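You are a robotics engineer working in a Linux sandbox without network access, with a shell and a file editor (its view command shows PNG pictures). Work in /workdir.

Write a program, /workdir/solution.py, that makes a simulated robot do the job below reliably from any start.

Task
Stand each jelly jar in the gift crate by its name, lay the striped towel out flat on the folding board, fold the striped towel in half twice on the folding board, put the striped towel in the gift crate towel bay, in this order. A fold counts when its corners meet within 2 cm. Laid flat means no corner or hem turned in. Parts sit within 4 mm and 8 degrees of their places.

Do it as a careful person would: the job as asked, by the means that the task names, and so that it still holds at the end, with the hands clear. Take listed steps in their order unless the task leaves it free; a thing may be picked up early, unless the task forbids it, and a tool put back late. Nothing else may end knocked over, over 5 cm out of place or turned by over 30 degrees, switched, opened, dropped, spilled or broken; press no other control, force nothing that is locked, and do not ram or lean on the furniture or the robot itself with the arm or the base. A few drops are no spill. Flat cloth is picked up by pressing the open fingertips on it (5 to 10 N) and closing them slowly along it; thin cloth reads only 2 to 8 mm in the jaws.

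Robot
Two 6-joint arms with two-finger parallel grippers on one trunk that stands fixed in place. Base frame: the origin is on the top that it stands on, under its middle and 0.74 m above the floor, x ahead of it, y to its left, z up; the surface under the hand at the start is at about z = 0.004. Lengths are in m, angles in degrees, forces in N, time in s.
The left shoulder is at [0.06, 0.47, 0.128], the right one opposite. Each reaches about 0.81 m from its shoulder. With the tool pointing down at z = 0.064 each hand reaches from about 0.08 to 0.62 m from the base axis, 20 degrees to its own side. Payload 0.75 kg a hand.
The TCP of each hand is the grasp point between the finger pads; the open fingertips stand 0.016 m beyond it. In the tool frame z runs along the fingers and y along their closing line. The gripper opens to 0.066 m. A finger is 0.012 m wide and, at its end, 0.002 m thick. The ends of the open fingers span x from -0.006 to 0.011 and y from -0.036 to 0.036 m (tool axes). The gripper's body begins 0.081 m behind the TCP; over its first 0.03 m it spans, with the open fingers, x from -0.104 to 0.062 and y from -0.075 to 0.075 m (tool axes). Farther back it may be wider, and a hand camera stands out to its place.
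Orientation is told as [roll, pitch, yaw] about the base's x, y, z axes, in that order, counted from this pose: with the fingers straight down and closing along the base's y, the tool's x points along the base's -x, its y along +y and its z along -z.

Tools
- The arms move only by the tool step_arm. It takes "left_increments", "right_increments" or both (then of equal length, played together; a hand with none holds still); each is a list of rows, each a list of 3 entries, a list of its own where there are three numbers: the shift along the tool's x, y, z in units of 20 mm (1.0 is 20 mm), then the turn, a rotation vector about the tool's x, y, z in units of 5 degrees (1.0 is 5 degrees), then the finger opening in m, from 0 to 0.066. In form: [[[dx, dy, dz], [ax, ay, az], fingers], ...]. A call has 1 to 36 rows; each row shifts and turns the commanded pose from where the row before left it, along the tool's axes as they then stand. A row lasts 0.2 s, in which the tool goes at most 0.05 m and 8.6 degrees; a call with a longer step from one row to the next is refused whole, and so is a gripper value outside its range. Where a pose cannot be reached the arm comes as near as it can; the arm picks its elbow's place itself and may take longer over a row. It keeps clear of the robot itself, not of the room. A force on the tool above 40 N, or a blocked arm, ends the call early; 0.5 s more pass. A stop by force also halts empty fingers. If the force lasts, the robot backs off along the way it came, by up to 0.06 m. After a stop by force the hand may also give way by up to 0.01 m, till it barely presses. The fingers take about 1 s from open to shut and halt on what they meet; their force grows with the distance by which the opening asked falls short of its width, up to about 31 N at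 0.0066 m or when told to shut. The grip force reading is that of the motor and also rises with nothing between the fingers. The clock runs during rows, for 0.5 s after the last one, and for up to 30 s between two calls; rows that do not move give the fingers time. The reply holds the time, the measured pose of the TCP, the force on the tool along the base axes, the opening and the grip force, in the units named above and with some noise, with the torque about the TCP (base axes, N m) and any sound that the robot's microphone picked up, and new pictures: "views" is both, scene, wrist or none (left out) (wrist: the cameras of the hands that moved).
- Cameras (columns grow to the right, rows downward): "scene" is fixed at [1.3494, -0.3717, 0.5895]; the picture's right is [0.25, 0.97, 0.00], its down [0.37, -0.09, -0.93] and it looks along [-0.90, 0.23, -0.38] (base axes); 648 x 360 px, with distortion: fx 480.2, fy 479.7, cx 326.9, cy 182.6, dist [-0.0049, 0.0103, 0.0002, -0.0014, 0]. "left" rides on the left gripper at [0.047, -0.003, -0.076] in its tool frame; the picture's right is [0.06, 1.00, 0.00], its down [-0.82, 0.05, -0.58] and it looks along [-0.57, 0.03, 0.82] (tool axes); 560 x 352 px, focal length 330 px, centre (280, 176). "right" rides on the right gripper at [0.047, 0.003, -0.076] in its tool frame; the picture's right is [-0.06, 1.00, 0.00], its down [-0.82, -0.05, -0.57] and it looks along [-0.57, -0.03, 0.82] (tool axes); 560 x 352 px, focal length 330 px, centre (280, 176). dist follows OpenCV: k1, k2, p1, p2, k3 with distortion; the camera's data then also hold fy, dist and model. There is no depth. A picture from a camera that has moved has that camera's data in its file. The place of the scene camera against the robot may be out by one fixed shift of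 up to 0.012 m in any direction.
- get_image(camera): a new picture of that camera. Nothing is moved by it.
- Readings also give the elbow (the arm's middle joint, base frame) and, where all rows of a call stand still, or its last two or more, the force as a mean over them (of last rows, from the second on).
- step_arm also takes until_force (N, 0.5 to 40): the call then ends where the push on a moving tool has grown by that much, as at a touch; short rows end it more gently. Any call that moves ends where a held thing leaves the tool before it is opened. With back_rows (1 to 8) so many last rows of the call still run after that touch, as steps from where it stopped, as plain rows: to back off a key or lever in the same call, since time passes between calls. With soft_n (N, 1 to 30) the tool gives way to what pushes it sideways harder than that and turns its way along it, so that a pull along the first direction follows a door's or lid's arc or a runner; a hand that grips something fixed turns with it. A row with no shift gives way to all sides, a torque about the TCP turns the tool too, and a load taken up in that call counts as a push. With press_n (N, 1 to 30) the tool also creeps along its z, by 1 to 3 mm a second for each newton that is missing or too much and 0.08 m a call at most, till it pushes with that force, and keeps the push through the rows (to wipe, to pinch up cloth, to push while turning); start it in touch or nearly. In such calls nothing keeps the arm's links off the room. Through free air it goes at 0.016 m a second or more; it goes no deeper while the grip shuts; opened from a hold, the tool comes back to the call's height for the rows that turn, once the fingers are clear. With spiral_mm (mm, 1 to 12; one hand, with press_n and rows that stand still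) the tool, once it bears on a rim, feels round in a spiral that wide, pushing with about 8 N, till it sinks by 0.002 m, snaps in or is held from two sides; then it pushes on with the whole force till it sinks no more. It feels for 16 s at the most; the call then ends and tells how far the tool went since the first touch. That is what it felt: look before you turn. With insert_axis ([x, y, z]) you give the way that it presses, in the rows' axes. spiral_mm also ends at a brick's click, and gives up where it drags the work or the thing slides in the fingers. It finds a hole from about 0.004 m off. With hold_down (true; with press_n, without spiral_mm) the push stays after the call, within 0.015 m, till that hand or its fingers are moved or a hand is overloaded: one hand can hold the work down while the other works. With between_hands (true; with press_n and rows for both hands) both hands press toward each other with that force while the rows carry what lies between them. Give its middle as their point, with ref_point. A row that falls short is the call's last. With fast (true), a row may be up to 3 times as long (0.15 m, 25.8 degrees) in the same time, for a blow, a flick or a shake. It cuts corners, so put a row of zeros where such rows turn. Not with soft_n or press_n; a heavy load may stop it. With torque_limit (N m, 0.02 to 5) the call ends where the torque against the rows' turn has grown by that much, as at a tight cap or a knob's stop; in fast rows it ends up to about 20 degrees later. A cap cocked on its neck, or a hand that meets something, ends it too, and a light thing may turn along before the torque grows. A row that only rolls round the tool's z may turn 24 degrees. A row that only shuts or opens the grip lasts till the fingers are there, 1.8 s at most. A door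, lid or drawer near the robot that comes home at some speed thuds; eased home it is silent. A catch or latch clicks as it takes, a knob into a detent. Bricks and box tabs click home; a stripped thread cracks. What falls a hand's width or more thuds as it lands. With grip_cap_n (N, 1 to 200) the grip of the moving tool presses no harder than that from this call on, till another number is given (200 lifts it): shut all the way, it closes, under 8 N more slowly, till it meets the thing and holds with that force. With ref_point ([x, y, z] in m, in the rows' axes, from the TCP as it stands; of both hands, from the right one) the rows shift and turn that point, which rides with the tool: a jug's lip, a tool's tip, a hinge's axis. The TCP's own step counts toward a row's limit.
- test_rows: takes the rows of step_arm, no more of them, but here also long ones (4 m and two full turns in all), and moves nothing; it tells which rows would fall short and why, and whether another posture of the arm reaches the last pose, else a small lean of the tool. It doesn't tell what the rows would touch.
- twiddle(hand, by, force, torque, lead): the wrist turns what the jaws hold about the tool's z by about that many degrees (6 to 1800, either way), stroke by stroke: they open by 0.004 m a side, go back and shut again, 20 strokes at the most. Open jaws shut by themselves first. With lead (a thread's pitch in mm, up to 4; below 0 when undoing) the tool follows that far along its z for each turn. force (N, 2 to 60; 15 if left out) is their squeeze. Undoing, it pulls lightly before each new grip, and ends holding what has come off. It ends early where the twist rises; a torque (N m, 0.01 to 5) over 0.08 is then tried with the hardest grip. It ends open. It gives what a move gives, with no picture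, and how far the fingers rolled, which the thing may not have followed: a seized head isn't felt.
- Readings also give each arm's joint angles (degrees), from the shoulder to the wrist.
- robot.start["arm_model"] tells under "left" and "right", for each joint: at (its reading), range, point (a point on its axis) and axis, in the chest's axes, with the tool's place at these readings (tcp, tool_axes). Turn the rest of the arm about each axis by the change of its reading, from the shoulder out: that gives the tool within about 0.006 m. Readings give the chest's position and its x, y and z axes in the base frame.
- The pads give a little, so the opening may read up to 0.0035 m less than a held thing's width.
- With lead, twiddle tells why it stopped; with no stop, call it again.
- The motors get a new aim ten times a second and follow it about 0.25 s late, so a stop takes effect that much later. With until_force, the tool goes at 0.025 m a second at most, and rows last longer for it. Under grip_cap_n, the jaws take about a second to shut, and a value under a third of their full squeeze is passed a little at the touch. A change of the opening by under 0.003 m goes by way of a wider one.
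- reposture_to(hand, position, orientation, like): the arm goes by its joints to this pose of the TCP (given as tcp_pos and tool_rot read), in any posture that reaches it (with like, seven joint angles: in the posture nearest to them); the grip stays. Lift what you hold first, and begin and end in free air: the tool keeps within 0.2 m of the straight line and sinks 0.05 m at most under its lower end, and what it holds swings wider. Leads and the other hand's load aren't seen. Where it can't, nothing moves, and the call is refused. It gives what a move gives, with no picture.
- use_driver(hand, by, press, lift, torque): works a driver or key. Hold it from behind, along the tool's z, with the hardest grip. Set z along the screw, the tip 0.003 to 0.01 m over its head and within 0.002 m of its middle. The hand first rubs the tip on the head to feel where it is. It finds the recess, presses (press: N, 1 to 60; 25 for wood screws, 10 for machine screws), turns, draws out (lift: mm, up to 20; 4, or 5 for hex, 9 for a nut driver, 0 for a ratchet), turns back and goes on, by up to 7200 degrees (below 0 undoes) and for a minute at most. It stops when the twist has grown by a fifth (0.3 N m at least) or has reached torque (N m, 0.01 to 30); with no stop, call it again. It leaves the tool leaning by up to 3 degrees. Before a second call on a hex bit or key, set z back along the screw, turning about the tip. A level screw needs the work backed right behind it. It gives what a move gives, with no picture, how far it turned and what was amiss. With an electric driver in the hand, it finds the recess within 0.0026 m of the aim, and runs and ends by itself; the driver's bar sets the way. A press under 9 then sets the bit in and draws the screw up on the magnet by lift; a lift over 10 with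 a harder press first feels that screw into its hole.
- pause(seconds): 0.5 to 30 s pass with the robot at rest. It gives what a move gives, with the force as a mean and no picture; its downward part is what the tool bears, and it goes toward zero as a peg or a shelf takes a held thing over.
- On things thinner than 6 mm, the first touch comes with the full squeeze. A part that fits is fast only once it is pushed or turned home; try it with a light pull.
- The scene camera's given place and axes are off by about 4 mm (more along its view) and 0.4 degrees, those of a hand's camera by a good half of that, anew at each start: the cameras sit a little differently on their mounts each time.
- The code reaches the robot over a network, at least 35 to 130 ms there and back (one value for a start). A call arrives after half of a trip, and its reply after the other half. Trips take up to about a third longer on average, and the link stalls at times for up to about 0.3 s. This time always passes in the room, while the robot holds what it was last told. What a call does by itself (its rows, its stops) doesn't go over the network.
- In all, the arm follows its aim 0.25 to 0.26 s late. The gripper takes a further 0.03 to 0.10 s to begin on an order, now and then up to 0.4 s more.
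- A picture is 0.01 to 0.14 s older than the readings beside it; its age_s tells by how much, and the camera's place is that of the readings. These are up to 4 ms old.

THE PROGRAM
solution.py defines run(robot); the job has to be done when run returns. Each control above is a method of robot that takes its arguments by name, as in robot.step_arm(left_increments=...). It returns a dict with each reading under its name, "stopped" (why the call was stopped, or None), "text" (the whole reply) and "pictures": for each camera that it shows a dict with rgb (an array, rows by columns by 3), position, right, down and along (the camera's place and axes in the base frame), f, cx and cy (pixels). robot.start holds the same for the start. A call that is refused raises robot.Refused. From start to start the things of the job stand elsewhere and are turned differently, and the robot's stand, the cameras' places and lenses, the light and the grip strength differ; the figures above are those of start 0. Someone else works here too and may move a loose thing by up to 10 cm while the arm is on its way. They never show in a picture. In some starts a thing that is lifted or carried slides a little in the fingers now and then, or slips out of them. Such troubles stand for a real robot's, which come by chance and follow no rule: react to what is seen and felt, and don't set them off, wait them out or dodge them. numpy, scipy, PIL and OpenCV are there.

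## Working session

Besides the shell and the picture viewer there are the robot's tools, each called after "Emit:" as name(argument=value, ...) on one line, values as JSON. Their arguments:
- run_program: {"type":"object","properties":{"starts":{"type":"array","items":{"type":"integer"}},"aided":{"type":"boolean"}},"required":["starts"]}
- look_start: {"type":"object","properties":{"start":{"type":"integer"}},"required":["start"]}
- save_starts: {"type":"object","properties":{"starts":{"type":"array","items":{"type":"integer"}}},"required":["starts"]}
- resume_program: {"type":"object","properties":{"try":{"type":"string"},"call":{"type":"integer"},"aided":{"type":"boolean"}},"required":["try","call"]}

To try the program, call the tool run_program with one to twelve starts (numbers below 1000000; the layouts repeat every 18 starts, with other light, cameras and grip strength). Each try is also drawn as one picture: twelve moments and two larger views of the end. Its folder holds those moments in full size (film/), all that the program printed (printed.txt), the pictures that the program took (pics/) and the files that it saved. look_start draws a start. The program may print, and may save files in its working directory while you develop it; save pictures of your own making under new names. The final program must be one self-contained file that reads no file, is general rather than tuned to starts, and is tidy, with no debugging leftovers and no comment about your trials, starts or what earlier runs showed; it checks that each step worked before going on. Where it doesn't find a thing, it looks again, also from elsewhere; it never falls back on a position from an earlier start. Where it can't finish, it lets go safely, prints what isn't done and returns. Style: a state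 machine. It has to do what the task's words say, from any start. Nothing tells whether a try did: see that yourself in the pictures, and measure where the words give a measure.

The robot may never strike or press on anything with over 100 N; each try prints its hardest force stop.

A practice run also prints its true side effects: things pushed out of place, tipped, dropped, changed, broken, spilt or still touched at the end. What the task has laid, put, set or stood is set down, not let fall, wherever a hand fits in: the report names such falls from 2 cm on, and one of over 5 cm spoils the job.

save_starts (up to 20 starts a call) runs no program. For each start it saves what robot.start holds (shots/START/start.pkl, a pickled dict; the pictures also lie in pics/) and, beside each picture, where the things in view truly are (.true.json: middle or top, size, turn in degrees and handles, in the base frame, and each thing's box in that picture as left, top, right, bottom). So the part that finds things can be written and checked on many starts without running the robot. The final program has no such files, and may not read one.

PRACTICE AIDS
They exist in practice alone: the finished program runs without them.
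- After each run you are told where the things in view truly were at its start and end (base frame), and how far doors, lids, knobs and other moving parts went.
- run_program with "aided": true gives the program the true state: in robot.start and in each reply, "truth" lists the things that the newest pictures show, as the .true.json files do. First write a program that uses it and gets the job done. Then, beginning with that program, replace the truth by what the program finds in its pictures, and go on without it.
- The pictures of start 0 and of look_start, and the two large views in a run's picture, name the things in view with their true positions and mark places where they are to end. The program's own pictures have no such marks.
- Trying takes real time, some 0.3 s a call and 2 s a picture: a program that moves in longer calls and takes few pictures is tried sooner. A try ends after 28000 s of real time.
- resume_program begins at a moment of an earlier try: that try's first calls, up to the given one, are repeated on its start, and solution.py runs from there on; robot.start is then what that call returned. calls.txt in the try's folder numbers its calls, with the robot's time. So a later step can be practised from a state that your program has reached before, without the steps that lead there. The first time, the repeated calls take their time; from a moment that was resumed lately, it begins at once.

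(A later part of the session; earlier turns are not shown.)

```bash
cd /workdir/dev; cat parts/20_arm.py; cat parts/40_outline.py
```

```text
# ---------------------------------------------------------------- arms

Goal = namedtuple("Goal", "at axes opening", defaults=(None, None, None))    # None: stays as it is


class Arm:
    """Kinematics, calibration and state of one arm."""

    UPPER_ARM = np.array([0.06, 0.0, 0.30])
    FOREARM = 0.30
    HAND = 0.1997 + FINGERTIP
    WRIST_TO_TOOL = turn(1, 90)
    CAMERA_AT = np.array([0.047, 0.0, -0.076 - FINGERTIP])
    CAMERA_PITCH = 35.0

    def __init__(self, name, start):
        model = start["arm_model"][name]
        self.name = name
        self.side = 1.0 if name == "left" else -1.0
        self.senses = np.array([-self.side, 1, 1, -self.side, 1, -self.side])
        self.shoulder = np.add(start["chest position"], model["point"][1])
        self.limits = np.delete(model["range"], 2, axis=0)
        self.errors = np.zeros(12)      # joint offsets, then the camera's turn and shift on its mount
        self.opening = OPEN
        self.take_readings(start)
        self.aim = self.reading         # the commanded pose, in the readings' terms
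        self.goal = self.pose           # where the last move was to end, in true terms

    def take_readings(self, reply):
        axes = Rotation.from_euler("xyz", reply[self.name + "_tool_rot"], degrees=True).as_matrix() @ FINGERS_DOWN
        self.reading = Pose(np.array(reply[self.name + "_tcp_pos"]) + FINGERTIP * axes[:, 2], axes)
        self.joints = np.delete(reply[self.name + "_joint angles"], 2)
        self.width = reply[self.name + "_grip_width"]
        self.force = np.array(reply[self.name + "_ft_force"])
        self.twist = reply[self.name + "_torque"] @ axes[:, 0]      # that one fingertip bearing more gives

    def forward(self, joints):
        q = joints * self.senses
        upper = turn(2, q[0]) @ turn(1, q[1])
        lower = upper @ turn(1, q[2] - 90)
        hand = lower @ turn(0, q[3]) @ turn(1, q[4]) @ turn(0, q[5])
        at = self.shoulder + upper @ self.UPPER_ARM + self.FOREARM * lower[:, 0] + self.HAND * hand[:, 0]
        return Pose(at, hand @ self.WRIST_TO_TOOL)

    def inverse(self, pose):
        """Joint angles for a pose, with the arm stretched toward it where it is out of reach."""
        wrist = pose.at - self.HAND * pose.axes[:, 2] - self.shoulder
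        span, upper = length(wrist), length(self.UPPER_ARM)
        rise = np.degrees(np.arcsin(wrist[2] / span))
        at_shoulder, at_wrist = (np.degrees(np.arccos(np.clip((a * a + span * span - b * b) / (2 * a * span), -1, 1)))
                                 for a, b in ((upper, self.FOREARM), (self.FOREARM, upper)))
        shoulder = heading(self.UPPER_ARM[::2]) - rise - at_shoulder
        slope = at_wrist - rise
        hand = (turn(2, heading(wrist)) @ turn(1, slope)).T @ pose.axes @ self.WRIST_TO_TOOL.T
        wrist_joints = np.degrees([np.arctan2(hand[1, 0], -hand[2, 0]), np.arccos(np.clip(hand[0, 0], -1, 1)),
                                   np.arctan2(hand[0, 1], hand[0, 2])])
        return np.array([heading(wrist), shoulder, slope + 90 - shoulder, *wrist_joints]) * self.senses

    def offset_by(self, pose, joints, offsets):
        """The pose, carried along with the hand as the joints turn by the offsets."""
        before, after = self.forward(joints), self.forward(joints + offsets)
        change = after.axes @ before.axes.T
        return Pose(after.at + change @ (pose.at - before.at), change @ pose.axes)

    @property
    def pose(self):
        return self.offset_by(self.reading, self.joints, self.errors[:6])

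    def as_read(self, pose):
        return self.offset_by(pose, self.inverse(pose), -self.errors[:6])

    def camera(self, told, joints, errors):
        """True pose of the hand camera from the one that came with its picture."""
        at, axes = self.offset_by(told, joints, errors[:6])
        return Pose(at + axes @ errors[9:], axes @ spin(errors[6:9]))

    def reaches(self, pose):
        """Whether the arm gets there with room to spare, short of a stretched elbow or a straight wrist."""
        joints = self.inverse(pose) - self.errors[:6]
        inside = (joints > self.limits[:, 0] + 4) & (joints < self.limits[:, 1] - 4)
        return inside.all() and joints[2] > 32 and joints[4] > 15 and abs(joints[3]) < 100

    def upright(self, at, yaw, pitch=0.0):
        """The pose at this place, yaw and pitch that leans no farther away from the shoulder than it has to."""
        for away in np.arange(0, 81, 2.0):
            lean = pitch * toward(yaw) + away * toward(self.bearing(at))
            pose = Pose(np.array(at, float), tool_axes(yaw, length(lean), heading(lean)))
            if self.reaches(pose):
                return pose
        raise Trouble(f"the {self.name} hand does not reach {np.round(at, 2)}")

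    def level(self, at, yaw, most):
        """The most upright pose at this place and yaw that has both fingertips equally high, or None."""
        for lean in sorted(np.arange(-most, most + 1, 2.0), key=abs):
            pose = Pose(np.array(at, float), tool_axes(yaw, lean))
            if self.reaches(pose):
                return pose
        return None

    def roll(self, at, yaw):
        """About how far the wrist is turned from its middle at this place and yaw."""
        return wrap(yaw - self.bearing(at))

    def bearing(self, point):
        return heading(np.asarray(point)[:2] - self.shoulder[:2])

    def viewpoint(self, target, yaw, lean, distance):
        """The pose in which the camera looks at the target from that distance."""
        sight = tool_axes(yaw, lean + self.CAMERA_PITCH)[:, 2]
        axes = tool_axes(yaw, lean)
        return Pose(target - distance * sight - axes @ self.CAMERA_AT, axes)

    def by_least_turn(self, yaws):
        now = self.roll(self.goal.at, yaw_and_lean(self.goal.axes)[0])
        return sorted(yaws, key=lambda yaw: abs(self.roll(self.goal.at, yaw) - now))

    def vantage(self, target, distance, yaws, least_lean=-35):
        """A viewpoint in reach that looks as steeply down as it can, from one of these yaws."""
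        for reach in distance * np.array([1.0, 0.9, 0.8, 0.7, 0.6]):
            for lean in range(least_lean, least_lean + 35 if reach > 0.75 * distance else 40, 5):
                for yaw in yaws:
                    pose = self.viewpoint(target, yaw, lean, reach)
                    if self.reaches(pose) and self.is_clear(pose):
                        return pose
        raise Trouble(f"the {self.name} camera finds no view of {np.round(target, 2)}")

    def is_clear(self, pose):
        """Whether the hand keeps away from the table, its own shoulder and the pole in the middle."""
        hand = pose.at - np.outer([0.0, 0.1, 0.2], pose.axes[:, 2])
        return (pose.at[2] > 0.1 and length(hand[:, :2] - self.shoulder[:2]).min() > 0.13
                and length(hand[:, :2]).min() > 0.15)

    def between(self, start, end, share):
        """A pose on the straight way between two others, which does not turn the wrist through its stop."""
        (yaw, lean), (end_yaw, end_lean) = yaw_and_lean(start.axes), yaw_and_lean(end.axes)
        yaw += share * (self.roll(end.at, end_yaw) - self.roll(start.at, yaw)
                        + wrap(self.bearing(end.at) - self.bearing(start.at)))
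        lean = lean + share * (end_lean - lean)
        return Pose(start.at + share * (end.at - start.at), tool_axes(yaw, length(lean), heading(lean)))

    def rows_to(self, goal, count):
        """`count` rows of step_arm along the straight way to the goal."""
        start, opening = self.goal, self.opening
        left_over = self.as_read(start)
        lag = self.aim.at - left_over.at, spin_between(left_over.axes, self.aim.axes)
        rows = []
        for share in np.arange(1, count + 1) / count:
            at, axes = self.as_read(self.between(start, goal, share))
            aim = Pose(at + (1 - share) * lag[0], axes @ spin((1 - share) * lag[1]))
            shift = aim.at - self.aim.at - FINGERTIP * (aim.axes[:, 2] - self.aim.axes[:, 2])
            self.opening = opening + share * (goal.opening - opening)
            rows.append([(shift @ self.aim.axes / 0.02).tolist(), (spin_between(self.aim.axes, aim.axes) / 5).tolist(),
                         float(np.clip(self.opening, SHUT, OPEN))])
            self.aim = aim
        self.goal = Pose(goal.at, goal.axes)
        return rows

    def complete(self, goal):
        goal = Goal(*goal)
        return Goal(self.goal.at if goal.at is None else np.array(goal.at, float),
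                    self.goal.axes if goal.axes is None else goal.axes,
                    self.opening if goal.opening is None else goal.opening)

    def rows_needed(self, goal, speed):
        """Rows that keep a move within the speed and within what a row may do."""
        poses = [self.aim] + [self.as_read(self.between(self.goal, goal, share)) for share in np.arange(7) / 6]
        angles, ways = np.array([(length(spin_between(a.axes, b.axes)), length(a.at - b.at))
                                 for a, b in zip(poses, poses[1:])]).T
        angle = angles[0] + 6 * angles[1:].max()
        way = ways[0] + 6 * ways[1:].max() + FINGERTIP * np.radians(angle)
        return int(np.ceil(max(way / min(0.2 * speed, 0.045), angle / 7.8, 1e-3)))


class Rig:
    """Both arms and the cameras, in true terms."""

    MOST_ROWS = 36

    def __init__(self, robot):
        self.robot = robot
        self.left, self.right = Arm("left", robot.start), Arm("right", robot.start)
        self.arms = (self.left, self.right)
        self.scene_errors = np.zeros(6)     # the scene camera's turn and shift

    def other(self, arm):
        return self.right if arm is self.left else self.left

    def move(self, paths, speed=0.2, least_rows=1, rest=0, **options):
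        """Take each arm through its goals, in step with the other. Returns why it was stopped, or None."""
        rows = {arm: [] for arm in paths}
        for leg in zip(*paths.values()):
            goals = {arm: arm.complete(goal) for arm, goal in zip(paths, leg)}
            count = max(least_rows, *(arm.rows_needed(goal, speed) for arm, goal in goals.items()))
            for arm, goal in goals.items():
                rows[arm] += arm.rows_to(goal, count)
        for arm in paths:
            rows[arm] += [[[0, 0, 0], [0, 0, 0], rows[arm][-1][2]]] * rest
        for first in range(0, max(map(len, rows.values())), self.MOST_ROWS):
            call = {arm.name + "_increments": rows[arm][first:first + self.MOST_ROWS] for arm in paths}
            reply = self.robot.step_arm(**call, views="none", **options)
            for arm in self.arms:
                arm.take_readings(reply)
            if reply["stopped"] or "press_n" in options:
                for arm in paths:
                    arm.aim, arm.goal = arm.reading, arm.pose
            if reply["stopped"]:
                return reply["stopped"]
        return None

    def go(self, arm, *goals, **options):
        return self.move({arm: goals}, **options)

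    def travel(self, arm, pose, opening=None):
        """Take a free hand to a pose, in an arc round its shoulder, and let it come to rest."""
        at, axes = arm.between(arm.goal, pose, 0.5)
        first, half, last = (length(point[:2] - arm.shoulder[:2]) for point in (arm.goal.at, at, pose.at))
        outward = max(min(first, last, 0.25) - half, 0) * toward(arm.bearing(at))
        self.go(arm, Goal(at + at_height(outward, 0), axes), Goal(*pose, opening), speed=0.25, rest=1)

    def park(self, arm):
        self.travel(arm, Pose(np.array([0.3, arm.side * 0.4, 0.25]), tool_axes(-arm.side * 30)), OPEN)

    def make_way(self, arm):
        """Park the other arm, unless it is over on its own side already."""
        other = self.other(arm)
        if other.side * other.goal.at[1] < 0.3:
            self.park(other)

    def settle(self, arms, within=0.0015, tries=3):
        """Make up for sag and friction until the readings agree with the last goals."""
        for _ in range(tries):
            off = [arm for arm in arms if length(arm.pose.at - arm.goal.at) > within
                   or length(spin_between(arm.pose.axes, arm.goal.axes)) > 600 * within]
            if not off:
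                return
            for arm in off:
                arm.aim = arm.reading
            self.move({arm: [Goal()] for arm in off})

    def close_in(self, paths, speed=0.08):
        """Go through goals that all lead one way, making up on each leg for the lag that the last one showed."""
        for leg in zip(*paths.values()):
            self.move({arm: [goal] for arm, goal in zip(paths, leg)}, speed)
            for arm in paths:
                arm.aim = arm.reading

    def look(self, arm=None):
        """A new picture from an arm's camera, or from the scene camera."""
        name = arm.name if arm else "scene"
        view = View(self.robot.get_image(camera=name)["pictures"][name])
        view.arm, view.told = arm, Pose(view.at, view.axes)
        view.joints, view.opening = (arm.joints, arm.opening) if arm else (None, None)
        view.at, view.axes = self.camera(view, arm.errors if arm else self.scene_errors)
        return view

    @staticmethod
    def camera(view, errors):
        if view.arm:
            return view.arm.camera(view.told, view.joints, errors)
        return Pose(view.told.at + errors[3:], view.told.axes @ spin(errors[:3]))
# ---------------------------------------------------------------- seeing the towel

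# A point of the outline that sticks out. `flaw` tells in degrees how far it is from a true corner of the
# towel, which is square and has one edge, the long one, along the stripes.
Tip = namedtuple("Tip", "at inward angle flaw long_edge")


def finger_mask(views):
    """The pixels that the open fingers cover: those that are dark in all these views of one hand."""
    dark = np.max([view.rgb.max(axis=2) for view in views], axis=0) < 95
    return cv2.dilate(cv2.morphologyEx(np.uint8(dark), cv2.MORPH_OPEN, disc(2)), disc(5)) > 0


def biggest_part(mask, counted):
    """The connected part of a mask that has the most counted cells, without holes."""
    parts, count = ndimage.label(mask)
    if not count:
        return np.zeros(mask.shape, bool)
    return ndimage.binary_fill_holes(parts == 1 + np.bincount(parts[counted], minlength=2)[1:].argmax())


def stripes_in(rgb, where):
    """Heading of the stripes in a raster, and how well they agree on it (0 to 1)."""
    whiteness = ndimage.gaussian_filter(np.minimum((rgb[..., 0] + 4) / (rgb[..., 2] + 4), 1), 1.0)
    along_rows, along_columns = (slope[where] for slope in np.gradient(whiteness))
    slopes = (along_rows + 1j * along_columns) ** 2
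    return np.degrees(np.angle(slopes.sum())) / 2 + 90, abs(slopes.sum()) / max(abs(slopes).sum(), 1e-9)


class Hanging:
    """The towel as the scene camera sees it hang from the hands, on the upright plane (y, z) through them."""

    def __init__(self, view, hands):
        middle = np.mean(hands, axis=0)
        grid = Grid((middle[1], middle[2] / 2 + 0.02), (0.2, middle[2] / 2), 0.002)
        points = np.insert(grid.points(), 0, middle[0], axis=-1)
        self.rgb = view.colours(view.project(points))
        red, green, blue = np.moveaxis(ndimage.gaussian_filter(self.rgb, (1, 1, 0)), -1, 0)
        before_pole = abs(unit((points - view.at)[..., :2]) @ [view.at[1], -view.at[0]]) < 0.022
        blue = (blue > np.where(before_pole, 1.9, 1.15) * red + 6) & (blue > green)
        joined = cv2.morphologyEx(np.uint8(blue), cv2.MORPH_CLOSE, disc(7)) > 0
        self.mask = joined & biggest_part(cv2.dilate(np.uint8(joined), disc(13)), blue)
        y, z = grid.place(np.argwhere(self.mask)).T
        self.length = middle[2] - z.min(initial=middle[2]) + 0.012         # with the white hem
        self.sag = middle[2] - z[abs(y - middle[1]) < 0.015].max(initial=0.0)
        self.stripes = wrap(stripes_in(self.rgb, cv2.erode(np.uint8(self.mask), disc(5)) > 0)[0], 180)


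class Outline:
    """The towel as seen from above, from one or more views. Where views overlap, the first counts."""

    def __init__(self, views, centre, half=0.35, z=BOARD_TOP + 0.002, cell=0.001):
        self.grid = Grid(centre, half, cell)
        self.rgb = np.zeros(self.grid.shape + (3,), np.float32)
        self.seen = np.zeros(self.grid.shape, bool)
        for view in views:
            pixels = view.project(at_height(self.grid.points(), z)).astype(np.float32)
            free = np.pad(np.ones(np.subtract(view.rgb.shape[:2], 4), np.uint8), 2)
            if view.arm and view.opening != SHUT:
                free[view.arm.fingers] = 0
            new = (cv2.remap(free, pixels, None, cv2.INTER_NEAREST) > 0) & ~self.seen
            self.rgb[new] = view.colours(pixels)[new]
            self.seen |= new
        red, green, blue = np.moveaxis(self.rgb + 4, -1, 0)
        self.blue = self.seen & (blue > 1.25 * red) & (blue > 1.05 * green) & (blue > 35)
        self.blue = cv2.morphologyEx(np.uint8(self.blue), cv2.MORPH_OPEN, disc(1)) > 0
        from_blue = ndimage.distance_transform_edt(~self.blue) * cell
        table = (from_blue > 0.01) & (from_blue < 0.04) & is_table(self.rgb)
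        palest_table = np.percentile((blue / red)[table], 98) if table.sum() > 50 else 0.0
        white = self.seen & (blue > max(0.76, palest_table + 0.05) * red) & (blue > 70)
        cloth = np.uint8(self.blue | (white & (from_blue < 0.01)))
        cloth = cv2.morphologyEx(cloth, cv2.MORPH_CLOSE, disc(round(0.003 / cell)))
        self.mask = biggest_part(cloth, self.blue)
        self.area = self.mask.sum() * cell ** 2
        self.points = self.grid.place(np.argwhere(self.mask))
        self.hidden = ndimage.distance_transform_edt(self.seen) * cell     # distance to what is not seen

    def border(self):
        """The outline's points in order, and whether each is a true edge rather than the end of the view."""
        contours, _ = cv2.findContours(np.uint8(self.mask), cv2.RETR_EXTERNAL, cv2.CHAIN_APPROX_NONE)
        index = max(contours, key=len)[:, 0, ::-1]
        return self.grid.place(index), self.hidden[tuple(index.T)] > 0.004

    def edge(self, corner, inward, along):
        """How far inward of a corner's place lies the edge that leads `along` from there. None if it is not seen."""
        steps = np.arange(-0.035, 0.03, 0.001)
        lanes = corner + np.arange(0.012, 0.085, 0.002)[:, None, None] * along + steps[:, None] * inward
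        cloth, wood = (self.grid.read(mask, lanes) > 0.5 for mask in (self.mask, is_wood(self.rgb) & ~self.mask))
        found = steps[4:][np.nonzero(wood[:, :-4] & ~cloth[:, 3:-1] & cloth[:, 4:])[1]]
        return np.median(found) - 0.0005 if len(found) > 8 else None

    def stripes(self, point, radius):
        near = length(self.grid.points() - point) < radius
        return stripes_in(self.rgb, near & (cv2.erode(np.uint8(self.mask), disc(4)) > 0))

    def tips(self, radius=0.025):
        """The corners of the outline, best first."""
        if self.area < 0.001:
            return []
        points, true_edge = self.border()
        kernel = disc(round(radius / self.grid.cell)).astype(np.float32)
        cover = cv2.filter2D(np.float32(self.mask | ~self.seen), -1, kernel / kernel.sum())
        angles = 360 * self.grid.read(cover, points)
        sharpest = ndimage.minimum_filter1d(angles, round(1.6 * radius / self.grid.cell), mode="wrap")
        tips = []
        for i in sorted(np.flatnonzero((angles == sharpest) & (angles < 155) & true_edge), key=angles.__getitem__):
            if all(length(points[i] - tip.at) > 0.02 for tip in tips):
                tips.append(self.tip(np.roll(points, -i, axis=0)))
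        return sorted(tips, key=lambda tip: tip.flaw)

    def tip(self, points):
        """The tip at the first of the outline's points, from the straight lines of its two edges."""
        middles, ways, bends = [], [], []
        for side in (points[:60], points[:-61:-1]):
            away = np.maximum.accumulate(length(side - points[0]))
            edge = side[(away > 0.006) & (away < 0.036)] if away[-1] > 0.012 else side
            way, across = np.linalg.svd(edge - edge.mean(axis=0), full_matrices=False)[2]
            middles.append(edge.mean(axis=0))
            ways.append(way * np.sign(way @ (middles[-1] - points[0])))
            bends.append(np.std(edge @ across))
        angle = abs(wrap(heading(ways[0]) - heading(ways[1])))
        at = middles[0] + ways[0] * np.linalg.lstsq(np.transpose([ways[0], -ways[1]]), middles[1] - middles[0])[0][0]
        blunt = length(at - points[0])
        at = at if blunt < 0.006 else points[0]
        inward = unit(unit(middles[0] - at) + unit(middles[1] - at))
        stripes, clear = self.stripes(at + 0.02 * inward, 0.028)
        askew = [abs(wrap(heading(way) - stripes, 180)) for way in ways]
        flaw = 0.7 * abs(angle - 90) + min(askew) + 60 * (1 - clear) + 5000 * sum(bends) + 1000 * min(blunt, 0.01)
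        return Tip(at, inward, angle, flaw, ways[int(np.argmin(askew))])
```

```bash
cd /workdir/dev; cat parts/60_spread.py; cat x9.py; cat debug.py; cat build.py; cat dg.sh; cat e10.py
```

```text
# ---------------------------------------------------------------- spreading the towel

def edge_grip(way):
    """How to grip a corner so as to gather the start of its edge that leads about this way."""
    def grip(tip):
        edges = [toward(heading(tip.long_edge) + angle) for angle in (0, 90, 180, 270)]
        along = max(edges, key=lambda edge: edge @ way)
        return corner_grip(tip, along if tip.flaw < 35 and along @ way > 0.85 else way)
    return grip


class Rectangle:
    """The rectangle, square to the stripes, round a towel that lies open or folded."""

    def __init__(self, outline):
        yaw = wrap(outline.stripes(outline.points.mean(axis=0), 0.3)[0] - 90, 180)
        low, high = np.percentile(Frame(np.zeros(2), yaw).local(outline.points), [0.2, 99.8], axis=0)
        self.frame, self.size = Frame(Frame(np.zeros(2), yaw).place((low + high) / 2), yaw), high - low
        self.corners = self.frame.corners(self.size / 2)        # from near right round to near left
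        self.across, self.along = toward(yaw), toward(yaw + 90)
        tips = outline.tips()
        self.tips = [min(tips, key=lambda tip: length(tip.at - corner)) for corner in self.corners]
        self.gaps = np.array([length(tip.at - corner) for tip, corner in zip(self.tips, self.corners)])
        points, true_edge = outline.border()
        self.border = self.frame.local(points)
        self.dents = (self.size / 2 - abs(self.border)).min(axis=1)
        self.share, self.whole = outline.area / TOWEL.prod(), true_edge.mean() > 0.97

    def is_flat(self):
        """Whether it is the whole towel, with no corner or hem turned in."""
        return (self.whole and self.share > 0.955 and max(self.gaps.max(), self.dents.max()) < 0.012
                and (abs(self.size - TOWEL) < 0.01).all())

    def worse_side(self):
        """1 if the far long edge is the more turned in, -1 if the near one."""
        return np.sign(self.border[self.dents.argmax(), 0])

    def margin(self, frame, half):
        """How far it stays inside another rectangle."""
        return (half - abs(frame.local(self.corners))).min()


class Spreader:
    """Gets the towel from a heap to flat, one handling at a time.

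    However the towel hangs, its lowest point is a corner, and hung from that one it is the opposite corner.
    Held by those two and laid down it makes a triangle, which shows a third one. Held by a long edge it
    hangs, and lies, flat.
    """

    DIAGONAL = length(TOWEL)
    TIP_GRIP = 0.045        # of each edge, gathered by a pinch across a corner

    def __init__(self, cloth):
        self.cloth, self.rig, self.board = cloth, cloth.rig, cloth.board
        self.tried = []     # places of the tips that gave no hold
        self.draws = 0      # since it was last laid down
        self.relays = 0     # since it was last hung up
        self.place = Frame(self.board.place([np.clip(0.28 - self.board.centre[0], -0.012, 0), 0.008]), self.board.yaw)

    def hang(self, tip):
        """Lift the towel by this tip with the right hand. Returns how far it hangs down, or None."""
        cloth, right = self.cloth, self.rig.right
        if not cloth.take({right: (tip, tip_grip)}):
            self.tried.append(tip.at)
            return None
        self.tried, self.relays, inward = [], 0, heading(tip.inward)
        easy = min((90, -90), key=lambda way: abs(wrap(way - inward)))
        if not cloth.carry({right: [(*right.goal.at[:2], 0.12, inward), (0.3, -0.4, 0.33, inward), (0.29, -0.42, 0.455, easy)]}):
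            cloth.put_down([right])
            return None
        self.rig.go(right, Goal(), rest=3)
        return np.clip(Hanging(self.rig.look(), [right.pose.at]).length, 0.26, 0.39)

    def hand_over(self, hang):
        """Brush the hanging towel over the board so that its lowest tip trails, and take that with the left hand."""
        cloth, (left, right) = self.cloth, self.rig.arms
        x, y = 0.23, min(self.board.centre[1] + 0.19, 0.03)
        run = 0.27 + 0.65 * (hang - 0.25)
        path = [(0.0, max(hang + 0.03, 0.4)), (0.0, hang + 0.02), (0.12, hang - 0.035), (0.25, hang - 0.15), (run, 0.08)]
        if cloth.carry({right: [(x, y - gone, z, 90) for gone, z in path]}):
            self.rig.go(right, Goal(None, tool_axes(yaw_and_lean(right.goal.axes)[0], 25, 90)))
            expected = np.array([x, y - 0.07])
            for _ in range(2):
                tips = cloth.overview(expected, left, 0.28, (-90,), -10).tips()
                tips = [tip for tip in tips if length(tip.at - expected) < 0.13 and tip.inward[1] < -0.3
                        and tip.at[1] > y - run + 0.17 and cloth.pinch_pose(left, tip_grip(tip))]
                if tips and cloth.take({left: (max(tips, key=lambda tip: tip.at[1] - tip.flaw / 4000), tip_grip)}):
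                    return cloth.holds(right)
        return False

    def lay(self, holds, sense, depth, end):
        """Lay what hangs `depth` below both hands toward +x (1) or -x (-1), till the hands are at x = `end`.

        `holds` gives each hand's y and the heading of its ridge.
        """
        start = 0.145 if sense > 0 else min(end + depth + 0.08, 0.48)
        here = np.mean([arm.goal.at[0] for arm in holds])
        rise = [(here, max(0.12, self.rig.left.goal.at[2])), ((here + start) / 2, depth + 0.05), (start, depth + 0.04)]
        descent = [(start + 0.04 * (end - start), depth + 0.02), (start + 0.3 * (end - start), depth - 0.025),
                   (end - sense * 0.025, 0.035), (end, 0.013)]
        for path in (rise, descent):
            held = self.cloth.carry({arm: [(x, y, z, ridge) for x, z in path] for arm, (y, ridge) in holds.items()})
            if not held:
                return False
            self.rig.settle(list(holds), 0.003, 1)
            self.rig.look()  # DBG
        return True

    def open_diagonal(self):
        """Lay the towel as a triangle, trade the right corner for the long edge's other end, and lay it flat."""
        cloth, (left, right) = self.cloth, self.rig.arms
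        end, span = self.board.centre[1] + 0.165, self.DIAGONAL - 0.08
        if not cloth.carry({left: [(0.28, end, z, -90) for z in (0.14, 0.28)],
                            right: [(0.28, end - 0.21, z, 90) for z in (0.14, 0.28)]}):
            return False
        cloth.carry({right: [(0.28, end - 0.25, 0.28, 90)]}, 0.1)
        taut = self.rig.go(right, cloth.held(right, np.array([0.28, end - span, 0.28]), 90), until_force=12)
        holds = {left: (end, -90), right: (right.goal.at[1] + (0.015 if taut else 0), 90)}
        dbg('STRETCH', taut, end - holds[right][0], left.width, right.width)  # DBG
        # The flap whose long edge leads from the left hand has to come to lie on top.
        sense = -1 if Hanging(self.rig.look(), [left.pose.at, right.pose.at]).stripes > 0 else 1
        x = 0.19 if sense < 0 else 0.41
        if not self.lay(holds, sense, 0.21, x) or end - holds[right][0] < span - 0.06:
            return False
        cloth.release([right])
        expected = np.array([x - sense * 0.19, end - 0.25])
        for _ in range(2):
            tips = cloth.overview(np.array([0.3, end - 0.24]), distance=0.4).tips()
            tips = [tip for tip in tips if length(tip.at - expected) < 0.1]
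            apex = min(tips, key=lambda tip: tip.flaw + 500 * length(tip.at - expected), default=None)
            dbg('APEX', sense, expected, apex)  # DBG
            if apex is None:
                break
            if cloth.take({right: (apex, edge_grip(toward(heading(left.goal.at[:2] - apex.at) - 90 * sense)))}):
                return self.lay_flat(-sense, by_tip=True)
        return False

    def lay_flat(self, sense, by_tip=False):
        """Lay the towel by the long edge that the hands hold, somewhat beyond its place.

        Sliding it back from there draws out the hem, which tends to come down turned under.
        """
        cloth, (left, right) = self.cloth, self.rig.arms
        x, y = self.place.centre
        holds = {arm: (y + arm.side * (TOWEL[1] / 2 - 0.018), -90 * arm.side) for arm in (left, right)}
        if by_tip:
            holds[left] = (y + TOWEL[1] / 2 - self.TIP_GRIP, -90 - 35 * sense)
        depth = TOWEL[0] - (self.TIP_GRIP if by_tip else cloth.GATHERED)
        if not self.lay(holds, sense, depth, max(x + sense * (depth - TOWEL[0] / 2 + 0.085), 0.135)):
            return False
        cloth.release([left, right])
        self.draws = 0
        return True

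    def draw(self, box, side, beyond):
        """Draw the open towel by the corners of one long edge, and them apart, to so far beyond its place."""
        left, right = self.rig.arms
        tips = dict(zip((right, left), (box.tips[1], box.tips[2]) if side > 0 else (box.tips[0], box.tips[3])))
        spots = {arm: box.frame.local(tip.at) - [side * 0.018, arm.side * 0.02] for arm, tip in tips.items()}
        end = side * (box.size[0] / 2 + beyond - 0.012)
        targets = {arm: self.place.place([end, spot[1] + arm.side * 0.012]) for arm, spot in spots.items()}
        nearest = np.array([0.125, -np.inf])     # to the pole
        self.draws += 1
        return self.cloth.drag({arm: box.frame.place(spot) for arm, spot in spots.items()},
                               {arm: np.maximum(target, nearest) for arm, target in targets.items()})

    def smooth(self, box):
        """Take a turned-in edge out past the board's rim, which combs it open as the towel is drawn back."""
        astray = self.place.local(box.frame.centre)[0]
        if abs(astray) > 0.02 if box.is_flat() else box.worse_side() * astray > 0.035:
            return self.draw(box, -np.sign(astray), 0.0)
        return self.draw(box, box.worse_side(), 0.065)

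    def doubt(self, tip):
        return tip.flaw + 60 * sum(length(tip.at - at) < 0.03 for at in self.tried)

    def open_edge(self, tips):
        """The best pair of corners that show a whole long edge across the board, with the sense to lay it in."""
        left, right = self.rig.arms
        choices = []
        for a in tips:
            for b in tips:
                along = unit(a.at - b.at)
                across = toward(heading(along) - 90) * np.sign(a.inward @ toward(heading(along) - 90))
                fits = (0.28 < length(a.at - b.at) < 0.38 and along[1] > 0.6 and b.inward @ across > 0.2
                        and a.long_edge @ along < -0.8 and b.long_edge @ along > 0.8)
                wanted = {left: (a, edge_grip(across)), right: (b, edge_grip(across))}
                if fits and all(self.cloth.pinch_pose(arm, grip(tip)) for arm, (tip, grip) in wanted.items()):
                    choices.append((self.doubt(a) + self.doubt(b), wanted, -int(np.sign(across[0]))))
        return min((choice for choice in choices if choice[0] < 110), key=lambda choice: choice[0], default=[None] * 3)[1:]

    def handle(self, outline):
        """Do the most useful thing to the towel as it lies. Returns its rectangle if it is flat on the board already."""
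        cloth, (left, right) = self.cloth, self.rig.arms
        tips, share = outline.tips(), outline.area / TOWEL.prod()
        dbg('HANDLE', round(share, 2), [(t.at, round(t.flaw)) for t in tips])  # DBG
        if share > 0.72:
            box = Rectangle(outline)
            dbg('OPEN', box.frame, box.size, np.round(box.gaps, 3), 'dent %.3f' % box.dents.max(), box.worse_side(), box.whole, pairs(self.rig))  # DBG
            astray = length(box.corners - self.place.corners(box.size / 2)).max()
            room_beyond = BOARD_HALF[0] - self.board.local(box.corners)[:, 0].max()
            if box.is_flat() and astray < 0.03 and box.margin(self.board, BOARD_HALF) > 0.002 and room_beyond > 0.016:
                self.draws = self.relays = 0
                return box
            nearly = share > 0.82 and box.gaps.max() < 0.04 and self.draws < 3
            if (nearly or box.is_flat() and self.draws < 6) and abs(box.frame.yaw) < 25 and self.smooth(box):
                return None
        wanted, sense = self.open_edge(tips if share > 0.62 and self.relays < 2 else [])
        if wanted:
            self.relays += 1
            if not cloth.take(wanted):
                self.tried += [tip.at for tip, _ in wanted.values()]
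            elif not self.lay_flat(sense):
                cloth.put_down([left, right])
            return None
        tips = [tip for tip in tips if cloth.pinch_pose(right, tip_grip(tip))]
        if not tips:
            raise Trouble("no corner of the towel is in reach")
        middle = outline.points.mean(axis=0)
        hang = self.hang(min(tips, key=lambda tip: self.doubt(tip) - 500 * length(tip.at - middle)))
        dbg('HANG', hang)  # DBG
        if hang and not (self.hand_over(hang) and self.open_diagonal()):
            cloth.put_down([left, right])
        return None
exec(open('/workdir/dev/lab.py').read())
STOP=['take_out','jars']
def stop(job,state):
    print('%s@%d'%(state,job.rig.robot.t),end=' ')
    return state in STOP or state=='spread' and job.box is not None
Job.stop=stop
NAME='22_11'
def survey(job):
    cmd=pop(); dbg('CMD',cmd); exec(cmd,globals())
    rig=job.rig; job.board=restore(rig,NAME); job.jar_work,job.cloth=Jars(rig,job.board),Cloth(rig,job.board)
    job.spreader,job.folder=Spreader(job.cloth),Folder(job.cloth); job.likely=job.board.centre
    job.jar_work.crate=Frame(job.board.place([0.035,0.385]),job.board.yaw)
    return 'spread'
Job.survey=survey
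_free=Job.free_hands
run=harness(run)
import pickle as _pickle, time as _time, traceback as _tb, sys as _sys
np.set_printoptions(precision=4,suppress=True,linewidth=200)
_F=open('dbg.txt','w')
def dbg(*a):
    _F.write(' '.join(str(x) for x in a)+'\n'); _F.flush()
class Spy:
    def __init__(s,robot):
        s._r=robot; s.start=robot.start; s.Refused=robot.Refused; s.n=0; s.t=0; s.truth={}; s.log=[]; s.views=[]; s._take(robot.start)
    def _take(s,r):
        for t in r.get('truth',[]) or []: s.truth[t['name']]=t
        s.t=r.get('time',s.t)
    def __getattr__(s,name):
        f=getattr(s._r,name)
        def g(**kw):
            r=f(**kw); s.n+=1; s._take(r); s.last=r
            fr=_sys._getframe(1); names=[]
            while fr and len(names)<3:
                if fr.f_code.co_name not in('move','go','look','<dictcomp>','<genexpr>','_look'): names.append(fr.f_code.co_name)
                fr=fr.f_back
            s.where='<'.join(names)
            if name=='get_image':
                t=s.truth.get('striped towel',{}) if r.get('truth') else {}
                dbg('#%d t%.0f PIC%d'%(s.n,s.t,len(s.views)),kw['camera'],s.where,t.get('own_corners',''),t.get('lies_open',''),t.get('top_z',''))
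            else:
                hs=[h for h in('left','right') if h+'_increments' in kw or kw.get('hand')==h]
                dbg('#%d t%.0f'%(s.n,s.t),s.where,{k:v for k,v in kw.items() if 'incr' not in k and k!='views'} or '',*['%s%d %s %s F%s w%s'%(h[0].upper(),len(kw.get(h+'_increments',[])),r[h+'_tcp_pos'],r[h+'_tool_rot'],r[h+'_ft_force'],r[h+'_grip_width']) for h in hs],r['stopped'] or '',*[l for l in r['text'].split('\n') if not l.startswith(('time','left_','right_','chest','left joints','right joints')) and l!=r['stopped']])
            s.log.append({k:v for k,v in r.items() if k not in('pictures','text')})
            return r
        return g
_look0=Rig.look
def _look(self,arm=None,*a,**k):
    v=_look0(self,arm,*a,**k); r=self.robot
    r.views.append(dict(n=r.n,t=r.t,where=r.where,cam=arm.name if arm else 'scene',png=cv2.imencode('.png',v.rgb)[1],view={k:(tuple(x) if k=='told' else x) for k,x in v.__dict__.items() if k not in('rgb','arm') and not k.startswith('_')},
        truth={t['name']:t for t in r.last.get('truth',[]) or []},poses={x.name:(*x.pose,x.width) for x in self.arms},errors={x.name:x.errors for x in self.arms}))
    return v
Rig.look=_look
def harness(fn):
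    def run(robot):
        s=Spy(robot); t0=_time.time()
        try: fn(s)
        except Exception as e:
            dbg(_tb.format_exc()); print('EXC',repr(e))
        finally:
            dbg('real time',round(_time.time()-t0))
            _pickle.dump(dict(views=s.views,log=s.log,start={k:v for k,v in robot.start.items() if k!='pictures'}),open('dump.pkl','wb'))
    return run
def draw(o,name,pts=(),tips=True):
    im=np.uint8(o.rgb[...,::-1]).copy()
    cs,_=cv2.findContours(np.uint8(o.mask),cv2.RETR_EXTERNAL,cv2.CHAIN_APPROX_NONE); cv2.drawContours(im,cs,-1,(0,255,0),1)
    px=lambda p:tuple(int(round(x)) for x in o.grid.index(p)[::-1])
    for t in (o.tips() if tips else []):
        cv2.line(im,px(t.at),px(t.at+0.025*t.inward),(0,0,255),2); cv2.line(im,px(t.at),px(t.at+0.03*t.long_edge),(0,255,255),2); cv2.putText(im,'%d'%t.flaw,px(t.at-0.02*t.inward),0,0.6,(255,0,255),2)
    for p in pts: cv2.circle(im,px(np.asarray(p)),5,(0,255,255),2)
    cv2.imwrite('o_%s.png'%name,im)
"""build.py [exp]: concatenates parts into solution.py; with an experiment file it adds the debug wrapper."""
import glob,sys,os
D=os.path.dirname(os.path.abspath(__file__))
def core(): return "\n\n".join(open(f).read() for f in sorted(glob.glob(D+'/parts/*.py')))
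if __name__=='__main__':
    s=core(); open(D+'/core.py','w').write(s)
    if len(sys.argv)>1 and sys.argv[1]!='final':
        s+="\n\n"+open(D+'/debug.py').read()+"\n\n"+open(D+'/'+sys.argv[1]).read()
    if sys.argv[1:]==['final']: s=''.join(l for l in s.splitlines(True) if '# DBG' not in l)
    if len(sys.argv)>1:
        compile(s,'solution.py','exec'); open(D+'/../solution.py','w').write(s); print(len(s.splitlines()),'lines')
grep -h "^NOTE\|^RESULT\|^HEM\|^STATE\|^LOWER\|^CMD\|Error\|Trouble" ../runs/$(printf %03d $1)_*start${2:-*}/dbg.txt | sed 's/array//g; s/, /,/g' | cut -c1-${3:-230}
exec(open('/workdir/dev/common.py').read())
LIMIT=640
def stop(job,state):
    t=job.rig.robot.t
    if state=='jars' and not hasattr(job,'k'):
        k=job.k=START//18+START%18; F=job.folder
        F.SENSE,F.LEAN=((1,0),(-1,30))[k%2]; F.INSET=(0.028,0.052)[k//2%2]; F.PRESS=(None,4)[k%3==0]
        dbg('VARIANT',F.SENSE,F.INSET,F.PRESS)
    if state!=getattr(job,'last',None): print('%s@%d'%(state,t),end=' '); job.last=state
    return state in('spread','take_out') and t>LIMIT
Job.stop=stop
run=harness(run)
```

```bash
cd /workdir/dev; ls parts_old3; cat parts_old3/70_fold.py; diff 70_along.py parts/70_fold.py
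```

```text
00_head.py
10_geometry.py
20_arm.py
30_board.py
33_crate.py
36_jars.py
40_outline.py
50_cloth.py
60_spread.py
70_fold.py
80_job.py
# ---------------------------------------------------------------- folding the towel and putting it away

class Folder:
    """Folds the towel by lifting it along its middle line and laying both halves down together."""

    SPAN = 0.135            # from the towel's middle to each hand in the first fold
    OPENING, FORCE = 0.056, 13
    SENSE, LEAN = 1, 0  # DBG
    INSET, PRESS = 0.028, None  # DBG

    def __init__(self, cloth):
        self.cloth, self.rig, self.board = cloth, cloth.rig, cloth.board

    @staticmethod
    def route(end, way, depth, slack=0.05):
        """Places for a pinch that lays what hangs `depth` below it toward `way`, and draws it on by `slack`."""
        steps = [(depth + slack, depth + 0.04), (depth + 0.7 * slack, depth + 0.008),
                 (0.75 * depth + 0.35 * slack, 0.75 * depth), (0.05, 0.038), (0.022, 0.016), (0.0, 0.013)]
        return [at_height(end - back * way, z) for back, z in steps]

    def lay(self, routes, way, lean=0):
        """Take the pinches down their routes and let go. Tells whether they held to the end."""
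        rig, arms = self.rig, list(routes)
        tilt = np.cross(UP, at_height(way, 0)) * lean
        poses = {arm: [Pose(at, spin(share * tilt) @ arm.goal.axes) for at, share in zip(route, (0, 0.1, 0.4, 1, 1, 1))]
                 for arm, route in routes.items()}
        rig.move({arm: poses[arm][:1] for arm in arms}, speed=0.1)
        rig.settle(arms, 0.003, 2)
        rig.look(); dbg('UP', pairs(rig))  # DBG
        rig.move({arm: poses[arm][1:] for arm in arms}, speed=0.1)
        rig.settle(arms, 0.003, 1)
        rig.look(); dbg('DOWN', pairs(rig))  # DBG
        return all(map(self.cloth.holds, arms))

    def let_go(self, arms, way):
        """Open away from the laid cloth, so that the ridge that was in the fingers can fall over."""
        def outward(arm):
            return arm.goal.axes[:, 1] * np.sign(arm.goal.axes[:2, 1] @ way)

        self.rig.move({arm: [Goal(arm.goal.at + 0.012 * np.where(outward(arm)[2] < -0.1, -1, 1) * outward(arm), None, 0.028)]
                       for arm in arms}, least_rows=3, rest=2)
        self.rig.move({arm: [Goal(arm.goal.at - 0.04 * arm.goal.axes[:, 2] + at_height(0.005 * way, 0))] for arm in arms}, speed=0.08)

    def iron(self, ends, yaws, way):
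        """Press the fold flat, outward from where the fingertips left it."""
        rig, arms = self.rig, list(ends)
        axes = {arm: arm.level(at_height(ends[arm] + 0.015 * way, 0.04), yaws[arm], 30).axes for arm in arms}
        self.cloth.come_down({arm: Pose(at_height(ends[arm] - 0.007 * way, 0.04), axes[arm]) for arm in arms}, 0.002, (0.012, 0.0))
        rig.look(); dbg('LOOSE', pairs(rig))  # DBG
        rig.move({arm: [Goal(at_height(ends[arm] + 0.012 * way, 0.011))] for arm in arms}, speed=0.03)
        rig.move({arm: [Goal()] for arm in arms}, least_rows=3, press_n=3)
        self.cloth.lift_off(arms)

    def finish(self, routes, way, lean=0):
        arms = list(routes)
        yaws = {arm: yaw_and_lean(arm.goal.axes)[0] for arm in arms}
        if not self.lay(routes, way, lean):
            self.cloth.put_down(arms)
            return False
        ends = {arm: arm.pose.at[:2] for arm in arms}
        self.let_go(arms, way)
        self.iron(ends, yaws, way)
        return True

    def fold_lengthwise(self, box):
        """With both hands, along the stripes. Tells whether the hands held."""
        cloth, arms = self.cloth, self.rig.arms
        way, depth = self.SENSE * box.across, (TOWEL[0] - self.OPENING) / 2
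        middle = np.array([max(box.frame.centre[0] + 0.01, 0.3) if self.SENSE > 0 else 0.205, box.frame.centre[1]])
        routes = {arm: self.route(middle + arm.side * (self.SPAN - 0.003) * box.along, way, depth) for arm in arms}
        tops = {arm: at_height(routes[arm][0][:2] + (box.frame.centre - middle + (depth + 0.01) * way), depth + 0.04) for arm in arms}
        if not cloth.pinch({arm: Grip(box.frame.place([0, arm.side * self.SPAN]), -arm.side * box.along,
                                      opening=self.OPENING, route=[tops[arm], *routes[arm]]) for arm in arms}, self.FORCE):
            cloth.put_down(arms)
            return False
        [self.rig.look(arm) for arm in arms]; dbg('WIDTHS', [arm.width for arm in arms], pairs(self.rig))  # DBG
        self.rig.move({arm: [Goal(tops[arm])] for arm in arms}, speed=0.1)
        return self.finish(routes, way, self.LEAN)

    def fold_across(self, box):
        """With the right hand, across the stripes. Returns the fold's place, near the left hand, or None."""
        cloth, right = self.cloth, self.rig.right
        way, depth = box.along, (TOWEL[1] - self.OPENING) / 2
        end = np.array([0.25, min(self.board.centre[1] + 0.15, 0.02)])
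        if not cloth.pinch({right: Grip(box.frame.centre, box.across, opening=self.OPENING)}, self.FORCE):
            cloth.put_down([right])
            return None
        self.rig.look(right); dbg('WIDTHS', right.width, pairs(self.rig))  # DBG
        self.rig.go(right, Goal(at_height(box.frame.centre - 0.02 * way, depth + 0.04)), speed=0.1)
        return end if self.finish({right: self.route(end, way, depth)}, way) else None

    def stow(self, box, crate):
        """With the left hand, by the last fold, and laid down in the bay the same side up."""
        cloth, left = self.cloth, self.rig.left
        way, depth = toward(crate.yaw), TOWEL[1] / 2 - self.INSET - self.OPENING / 2
        route = self.route(crate.place(BAY) + (0.106 - self.INSET) * way, way, depth, 0.025)
        spot = box.frame.place([0, box.size[1] / 2 - self.INSET])
        if not cloth.pinch({left: Grip(spot, box.across, opening=self.OPENING)}, self.FORCE):
            cloth.put_down([left])
            return False
        self.rig.look(left); dbg('WIDTHS', left.width, pairs(self.rig))  # DBG
        high, inward = depth + 0.09, box.frame.yaw
        cloth.carry({left: [(*spot, 0.09, inward), (*(spot + 0.02 * box.along), high, inward)]}, 0.1)
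        self.rig.look(); dbg('LIFTED', pairs(self.rig))  # DBG
        cloth.carry({left: [(*(route[0][:2] + 0.02 * way), high, crate.yaw - 90)]}, 0.1)
        if not self.lay({left: route}, way):
            return False
        if self.PRESS:
            self.rig.go(left, Goal(), least_rows=4, press_n=self.PRESS)
            self.rig.go(left, Goal(opening=0.055), least_rows=8, rest=1, press_n=self.PRESS)
        else:
            self.rig.go(left, Goal(left.goal.at + at_height(0.008 * way, 0), None, 0.05), least_rows=5, rest=2)
        self.rig.look(left)  # DBG
        cloth.lift_off([left])
        return True

    def take_out(self, outline, crate):
        """Lift the towel out of the crate and put it on the board. Tells whether the hand held."""
        cloth, left = self.cloth, self.rig.left
        spot = outline.points[length(outline.points - crate.place(BAY)).argmin()]
        held = cloth.pinch({left: Grip(spot, toward(-90))})
        x, y = self.board.place([-0.03, 0.1])
        held = held and cloth.carry({left: [(*spot, 0.3, -90), (x, y - 0.06, 0.27, -90), (x, y, 0.1, -90)]}, 0.15)
        cloth.put_down([left])
        return held
36,41c36,41
<     NEAR_HEM = 0.222
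<     WATERFALL = (([(0.22, 0.14), (0.19, 0.27), (0.145, 0.27), (0.145, 0.235)], 0.2),
<                  ([(0.19, 0.2), (0.28, 0.135), (0.365, 0.07)], 0.12))
<     PLEAT = (0.051, 0.016)      # where the fingers hold it: along the hem from the corner, and in from the hem
<     BACK = ((0, 0.002, 0.065, -20, 0.06), (0, -0.004, 0.036, 0, 0.03), (0, -0.004, 0.028, 0, None), (0.02, 0, 0.013, 0, None), (0, 0, 0.012, 0, None))
<     STROKE = (8, 3, 0.03, 0.05)
---
>     NEAR_HEM = 0.218
>     WATERFALL = (([(0.22, 0.14), (0.19, 0.28), (0.145, 0.28), (0.145, 0.25)], 0.2),
>                  ([(0.2, 0.215), (0.28, 0.15), (0.365, 0.075)], 0.12))
>     MARGIN = 0.013
>     BACK = ((0.06, 0.07, -12, 0.06), (0.035, 0.045, 0, 0.03), (0.002, 0.028, 0, None), (0.014, 0.011, 0, None))
>     STROKE = (4, 0.064)
146,149c146,149
<         tips = [tip for tip in Outline([self.rig.look(arm)], expected, 0.13).tips()
<                 if length(tip.at - expected) < within and tip.inward @ [1, -arm.side] > 1.1]
<         dbg('LOWER', arm.name, mm(expected), [(mm(t.at), round(t.flaw), round(t.angle)) for t in tips])  # DBG
<         return min(tips, key=lambda tip: length(tip.at - expected) + tip.flaw / 2000).at if tips else None
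---
>         points = Outline([self.rig.look(arm)], expected, 0.1).points
>         corner = points[(points @ [-1, arm.side]).argmax()] if len(points) > 200 else None
>         dbg('LOWER', arm.name, mm(expected), corner)  # DBG
>         return corner if corner is not None and length(corner - expected) < within else None
152c152
<         """Take the held hem to the lower one, whose corners are about here. Returns the way along it, or None."""
---
>         """Take the held hem to the lower one, whose corners are about here. Returns the way across it, or None."""
154c154
<         for inward, short, z, pitch, within in self.BACK:
---
>         for short, z, pitch, within in self.BACK:
157,158c157,159
<             spots = {arm: at - arm.side * (self.PLEAT[0] + inward) * along + (self.PLEAT[1] + short) * across for arm, at in corners.items()}
<             rig.close_in({arm: [not pitch and arm.level(at_height(at, z), heading(across), 35) or arm.upright(at_height(at, z), 0, pitch)]
---
>             spots = {arm: at_height(at - arm.side * self.MARGIN * along + short * across, z) for arm, at in corners.items()}
>             yaws = {arm: heading(-arm.side * along) for arm in rig.arms}
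>             rig.close_in({arm: [not pitch and arm.level(at, yaws[arm], 35) or arm.upright(at, yaws[arm], pitch)]
169c170
<         return along if seen else None
---
>         return across if seen else None
171,183c172,180
<     def stroke_out(self, along):
<         """Let go of the pleats in turn: one hand pins both layers down while the other strokes its pleat out."""
<         rig, (pin, force, opening, stroke) = self.rig, self.STROKE
<         for arm in (rig.right, rig.left):
<             rig.go(rig.other(arm), Goal(), least_rows=4, press_n=pin, hold_down=True)
<             if arm is rig.right:
<                 rig.go(arm, Goal(), least_rows=4, press_n=force)
<             else:
<                 rig.go(arm, Goal(arm.pose.at + 0.004 * UP))
<                 rig.go(arm, Goal(), least_rows=4, press_n=force)
<             start, outward = arm.goal.at, at_height(arm.side * along, 0)
<             rig.go(arm, Goal(start + opening / 2 * outward, None, opening), Goal(start + stroke * outward), speed=0.03, least_rows=4, press_n=force)
<             rig.look(arm); note(self, 'STROKED', {})  # DBG
---
>     def stroke_out(self, across):
>         """Open the pleats: the inner fingers pin both layers down while the outer ones stroke the hem out."""
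>         rig, (force, opening) = self.rig, self.STROKE
>         options = dict(press_n=force) if force else {}
>         if force:
>             rig.move({arm: [Goal()] for arm in rig.arms}, least_rows=4, **options)
>         rig.move({arm: [Goal(arm.goal.at + at_height(opening / 2 * across, 0), None, opening)] for arm in rig.arms},
>                  least_rows=9, rest=2, **options)
>         rig.look(rig.left); rig.look(rig.right); note(self, 'STROKED', {})  # DBG
193,194c190,191
<         if not cloth.take({left: (box.tips[3], lambda tip: corner_grip(tip, -box.along, self.PLEAT[1])),
<                            right: (box.tips[0], lambda tip: corner_grip(tip, box.along, self.PLEAT[1]))}):
---
>         grip = lambda tip: corner_grip(tip, box.across, self.MARGIN)
>         if not cloth.take({left: (box.tips[3], grip), right: (box.tips[0], grip)}):
200c197
<             if not cloth.carry({arm: [(x, y, z, 0) for x, z in path] for arm, y in ys.items()}, speed):
---
>             if not cloth.carry({arm: [(x, y, z, -90 * arm.side) for x, z in path] for arm, y in ys.items()}, speed):
205,208c202,205
<         cloth.carry({arm: [(0.31, y, 0.1, 0)] for arm, y in ys.items()}, 0.12)
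<         along = self.bring_back({arm: np.array([self.NEAR_HEM, y + arm.side * self.PLEAT[0]]) for arm, y in ys.items()})
<         note(self, 'DOWN', {}, True); rig.look(left); rig.look(right)  # DBG
<         if along is None or not all(map(cloth.holds, rig.arms)):
---
>         cloth.carry({arm: [(0.32, y, 0.1, -90 * arm.side)] for arm, y in ys.items()}, 0.12)
>         across = self.bring_back({arm: np.array([self.NEAR_HEM, y + arm.side * self.MARGIN]) for arm, y in ys.items()})
>         rig.look(left); rig.look(right)  # DBG
>         if across is None or not all(map(cloth.holds, rig.arms)):
211c208
<         self.stroke_out(along)
---
>         self.stroke_out(across)
```

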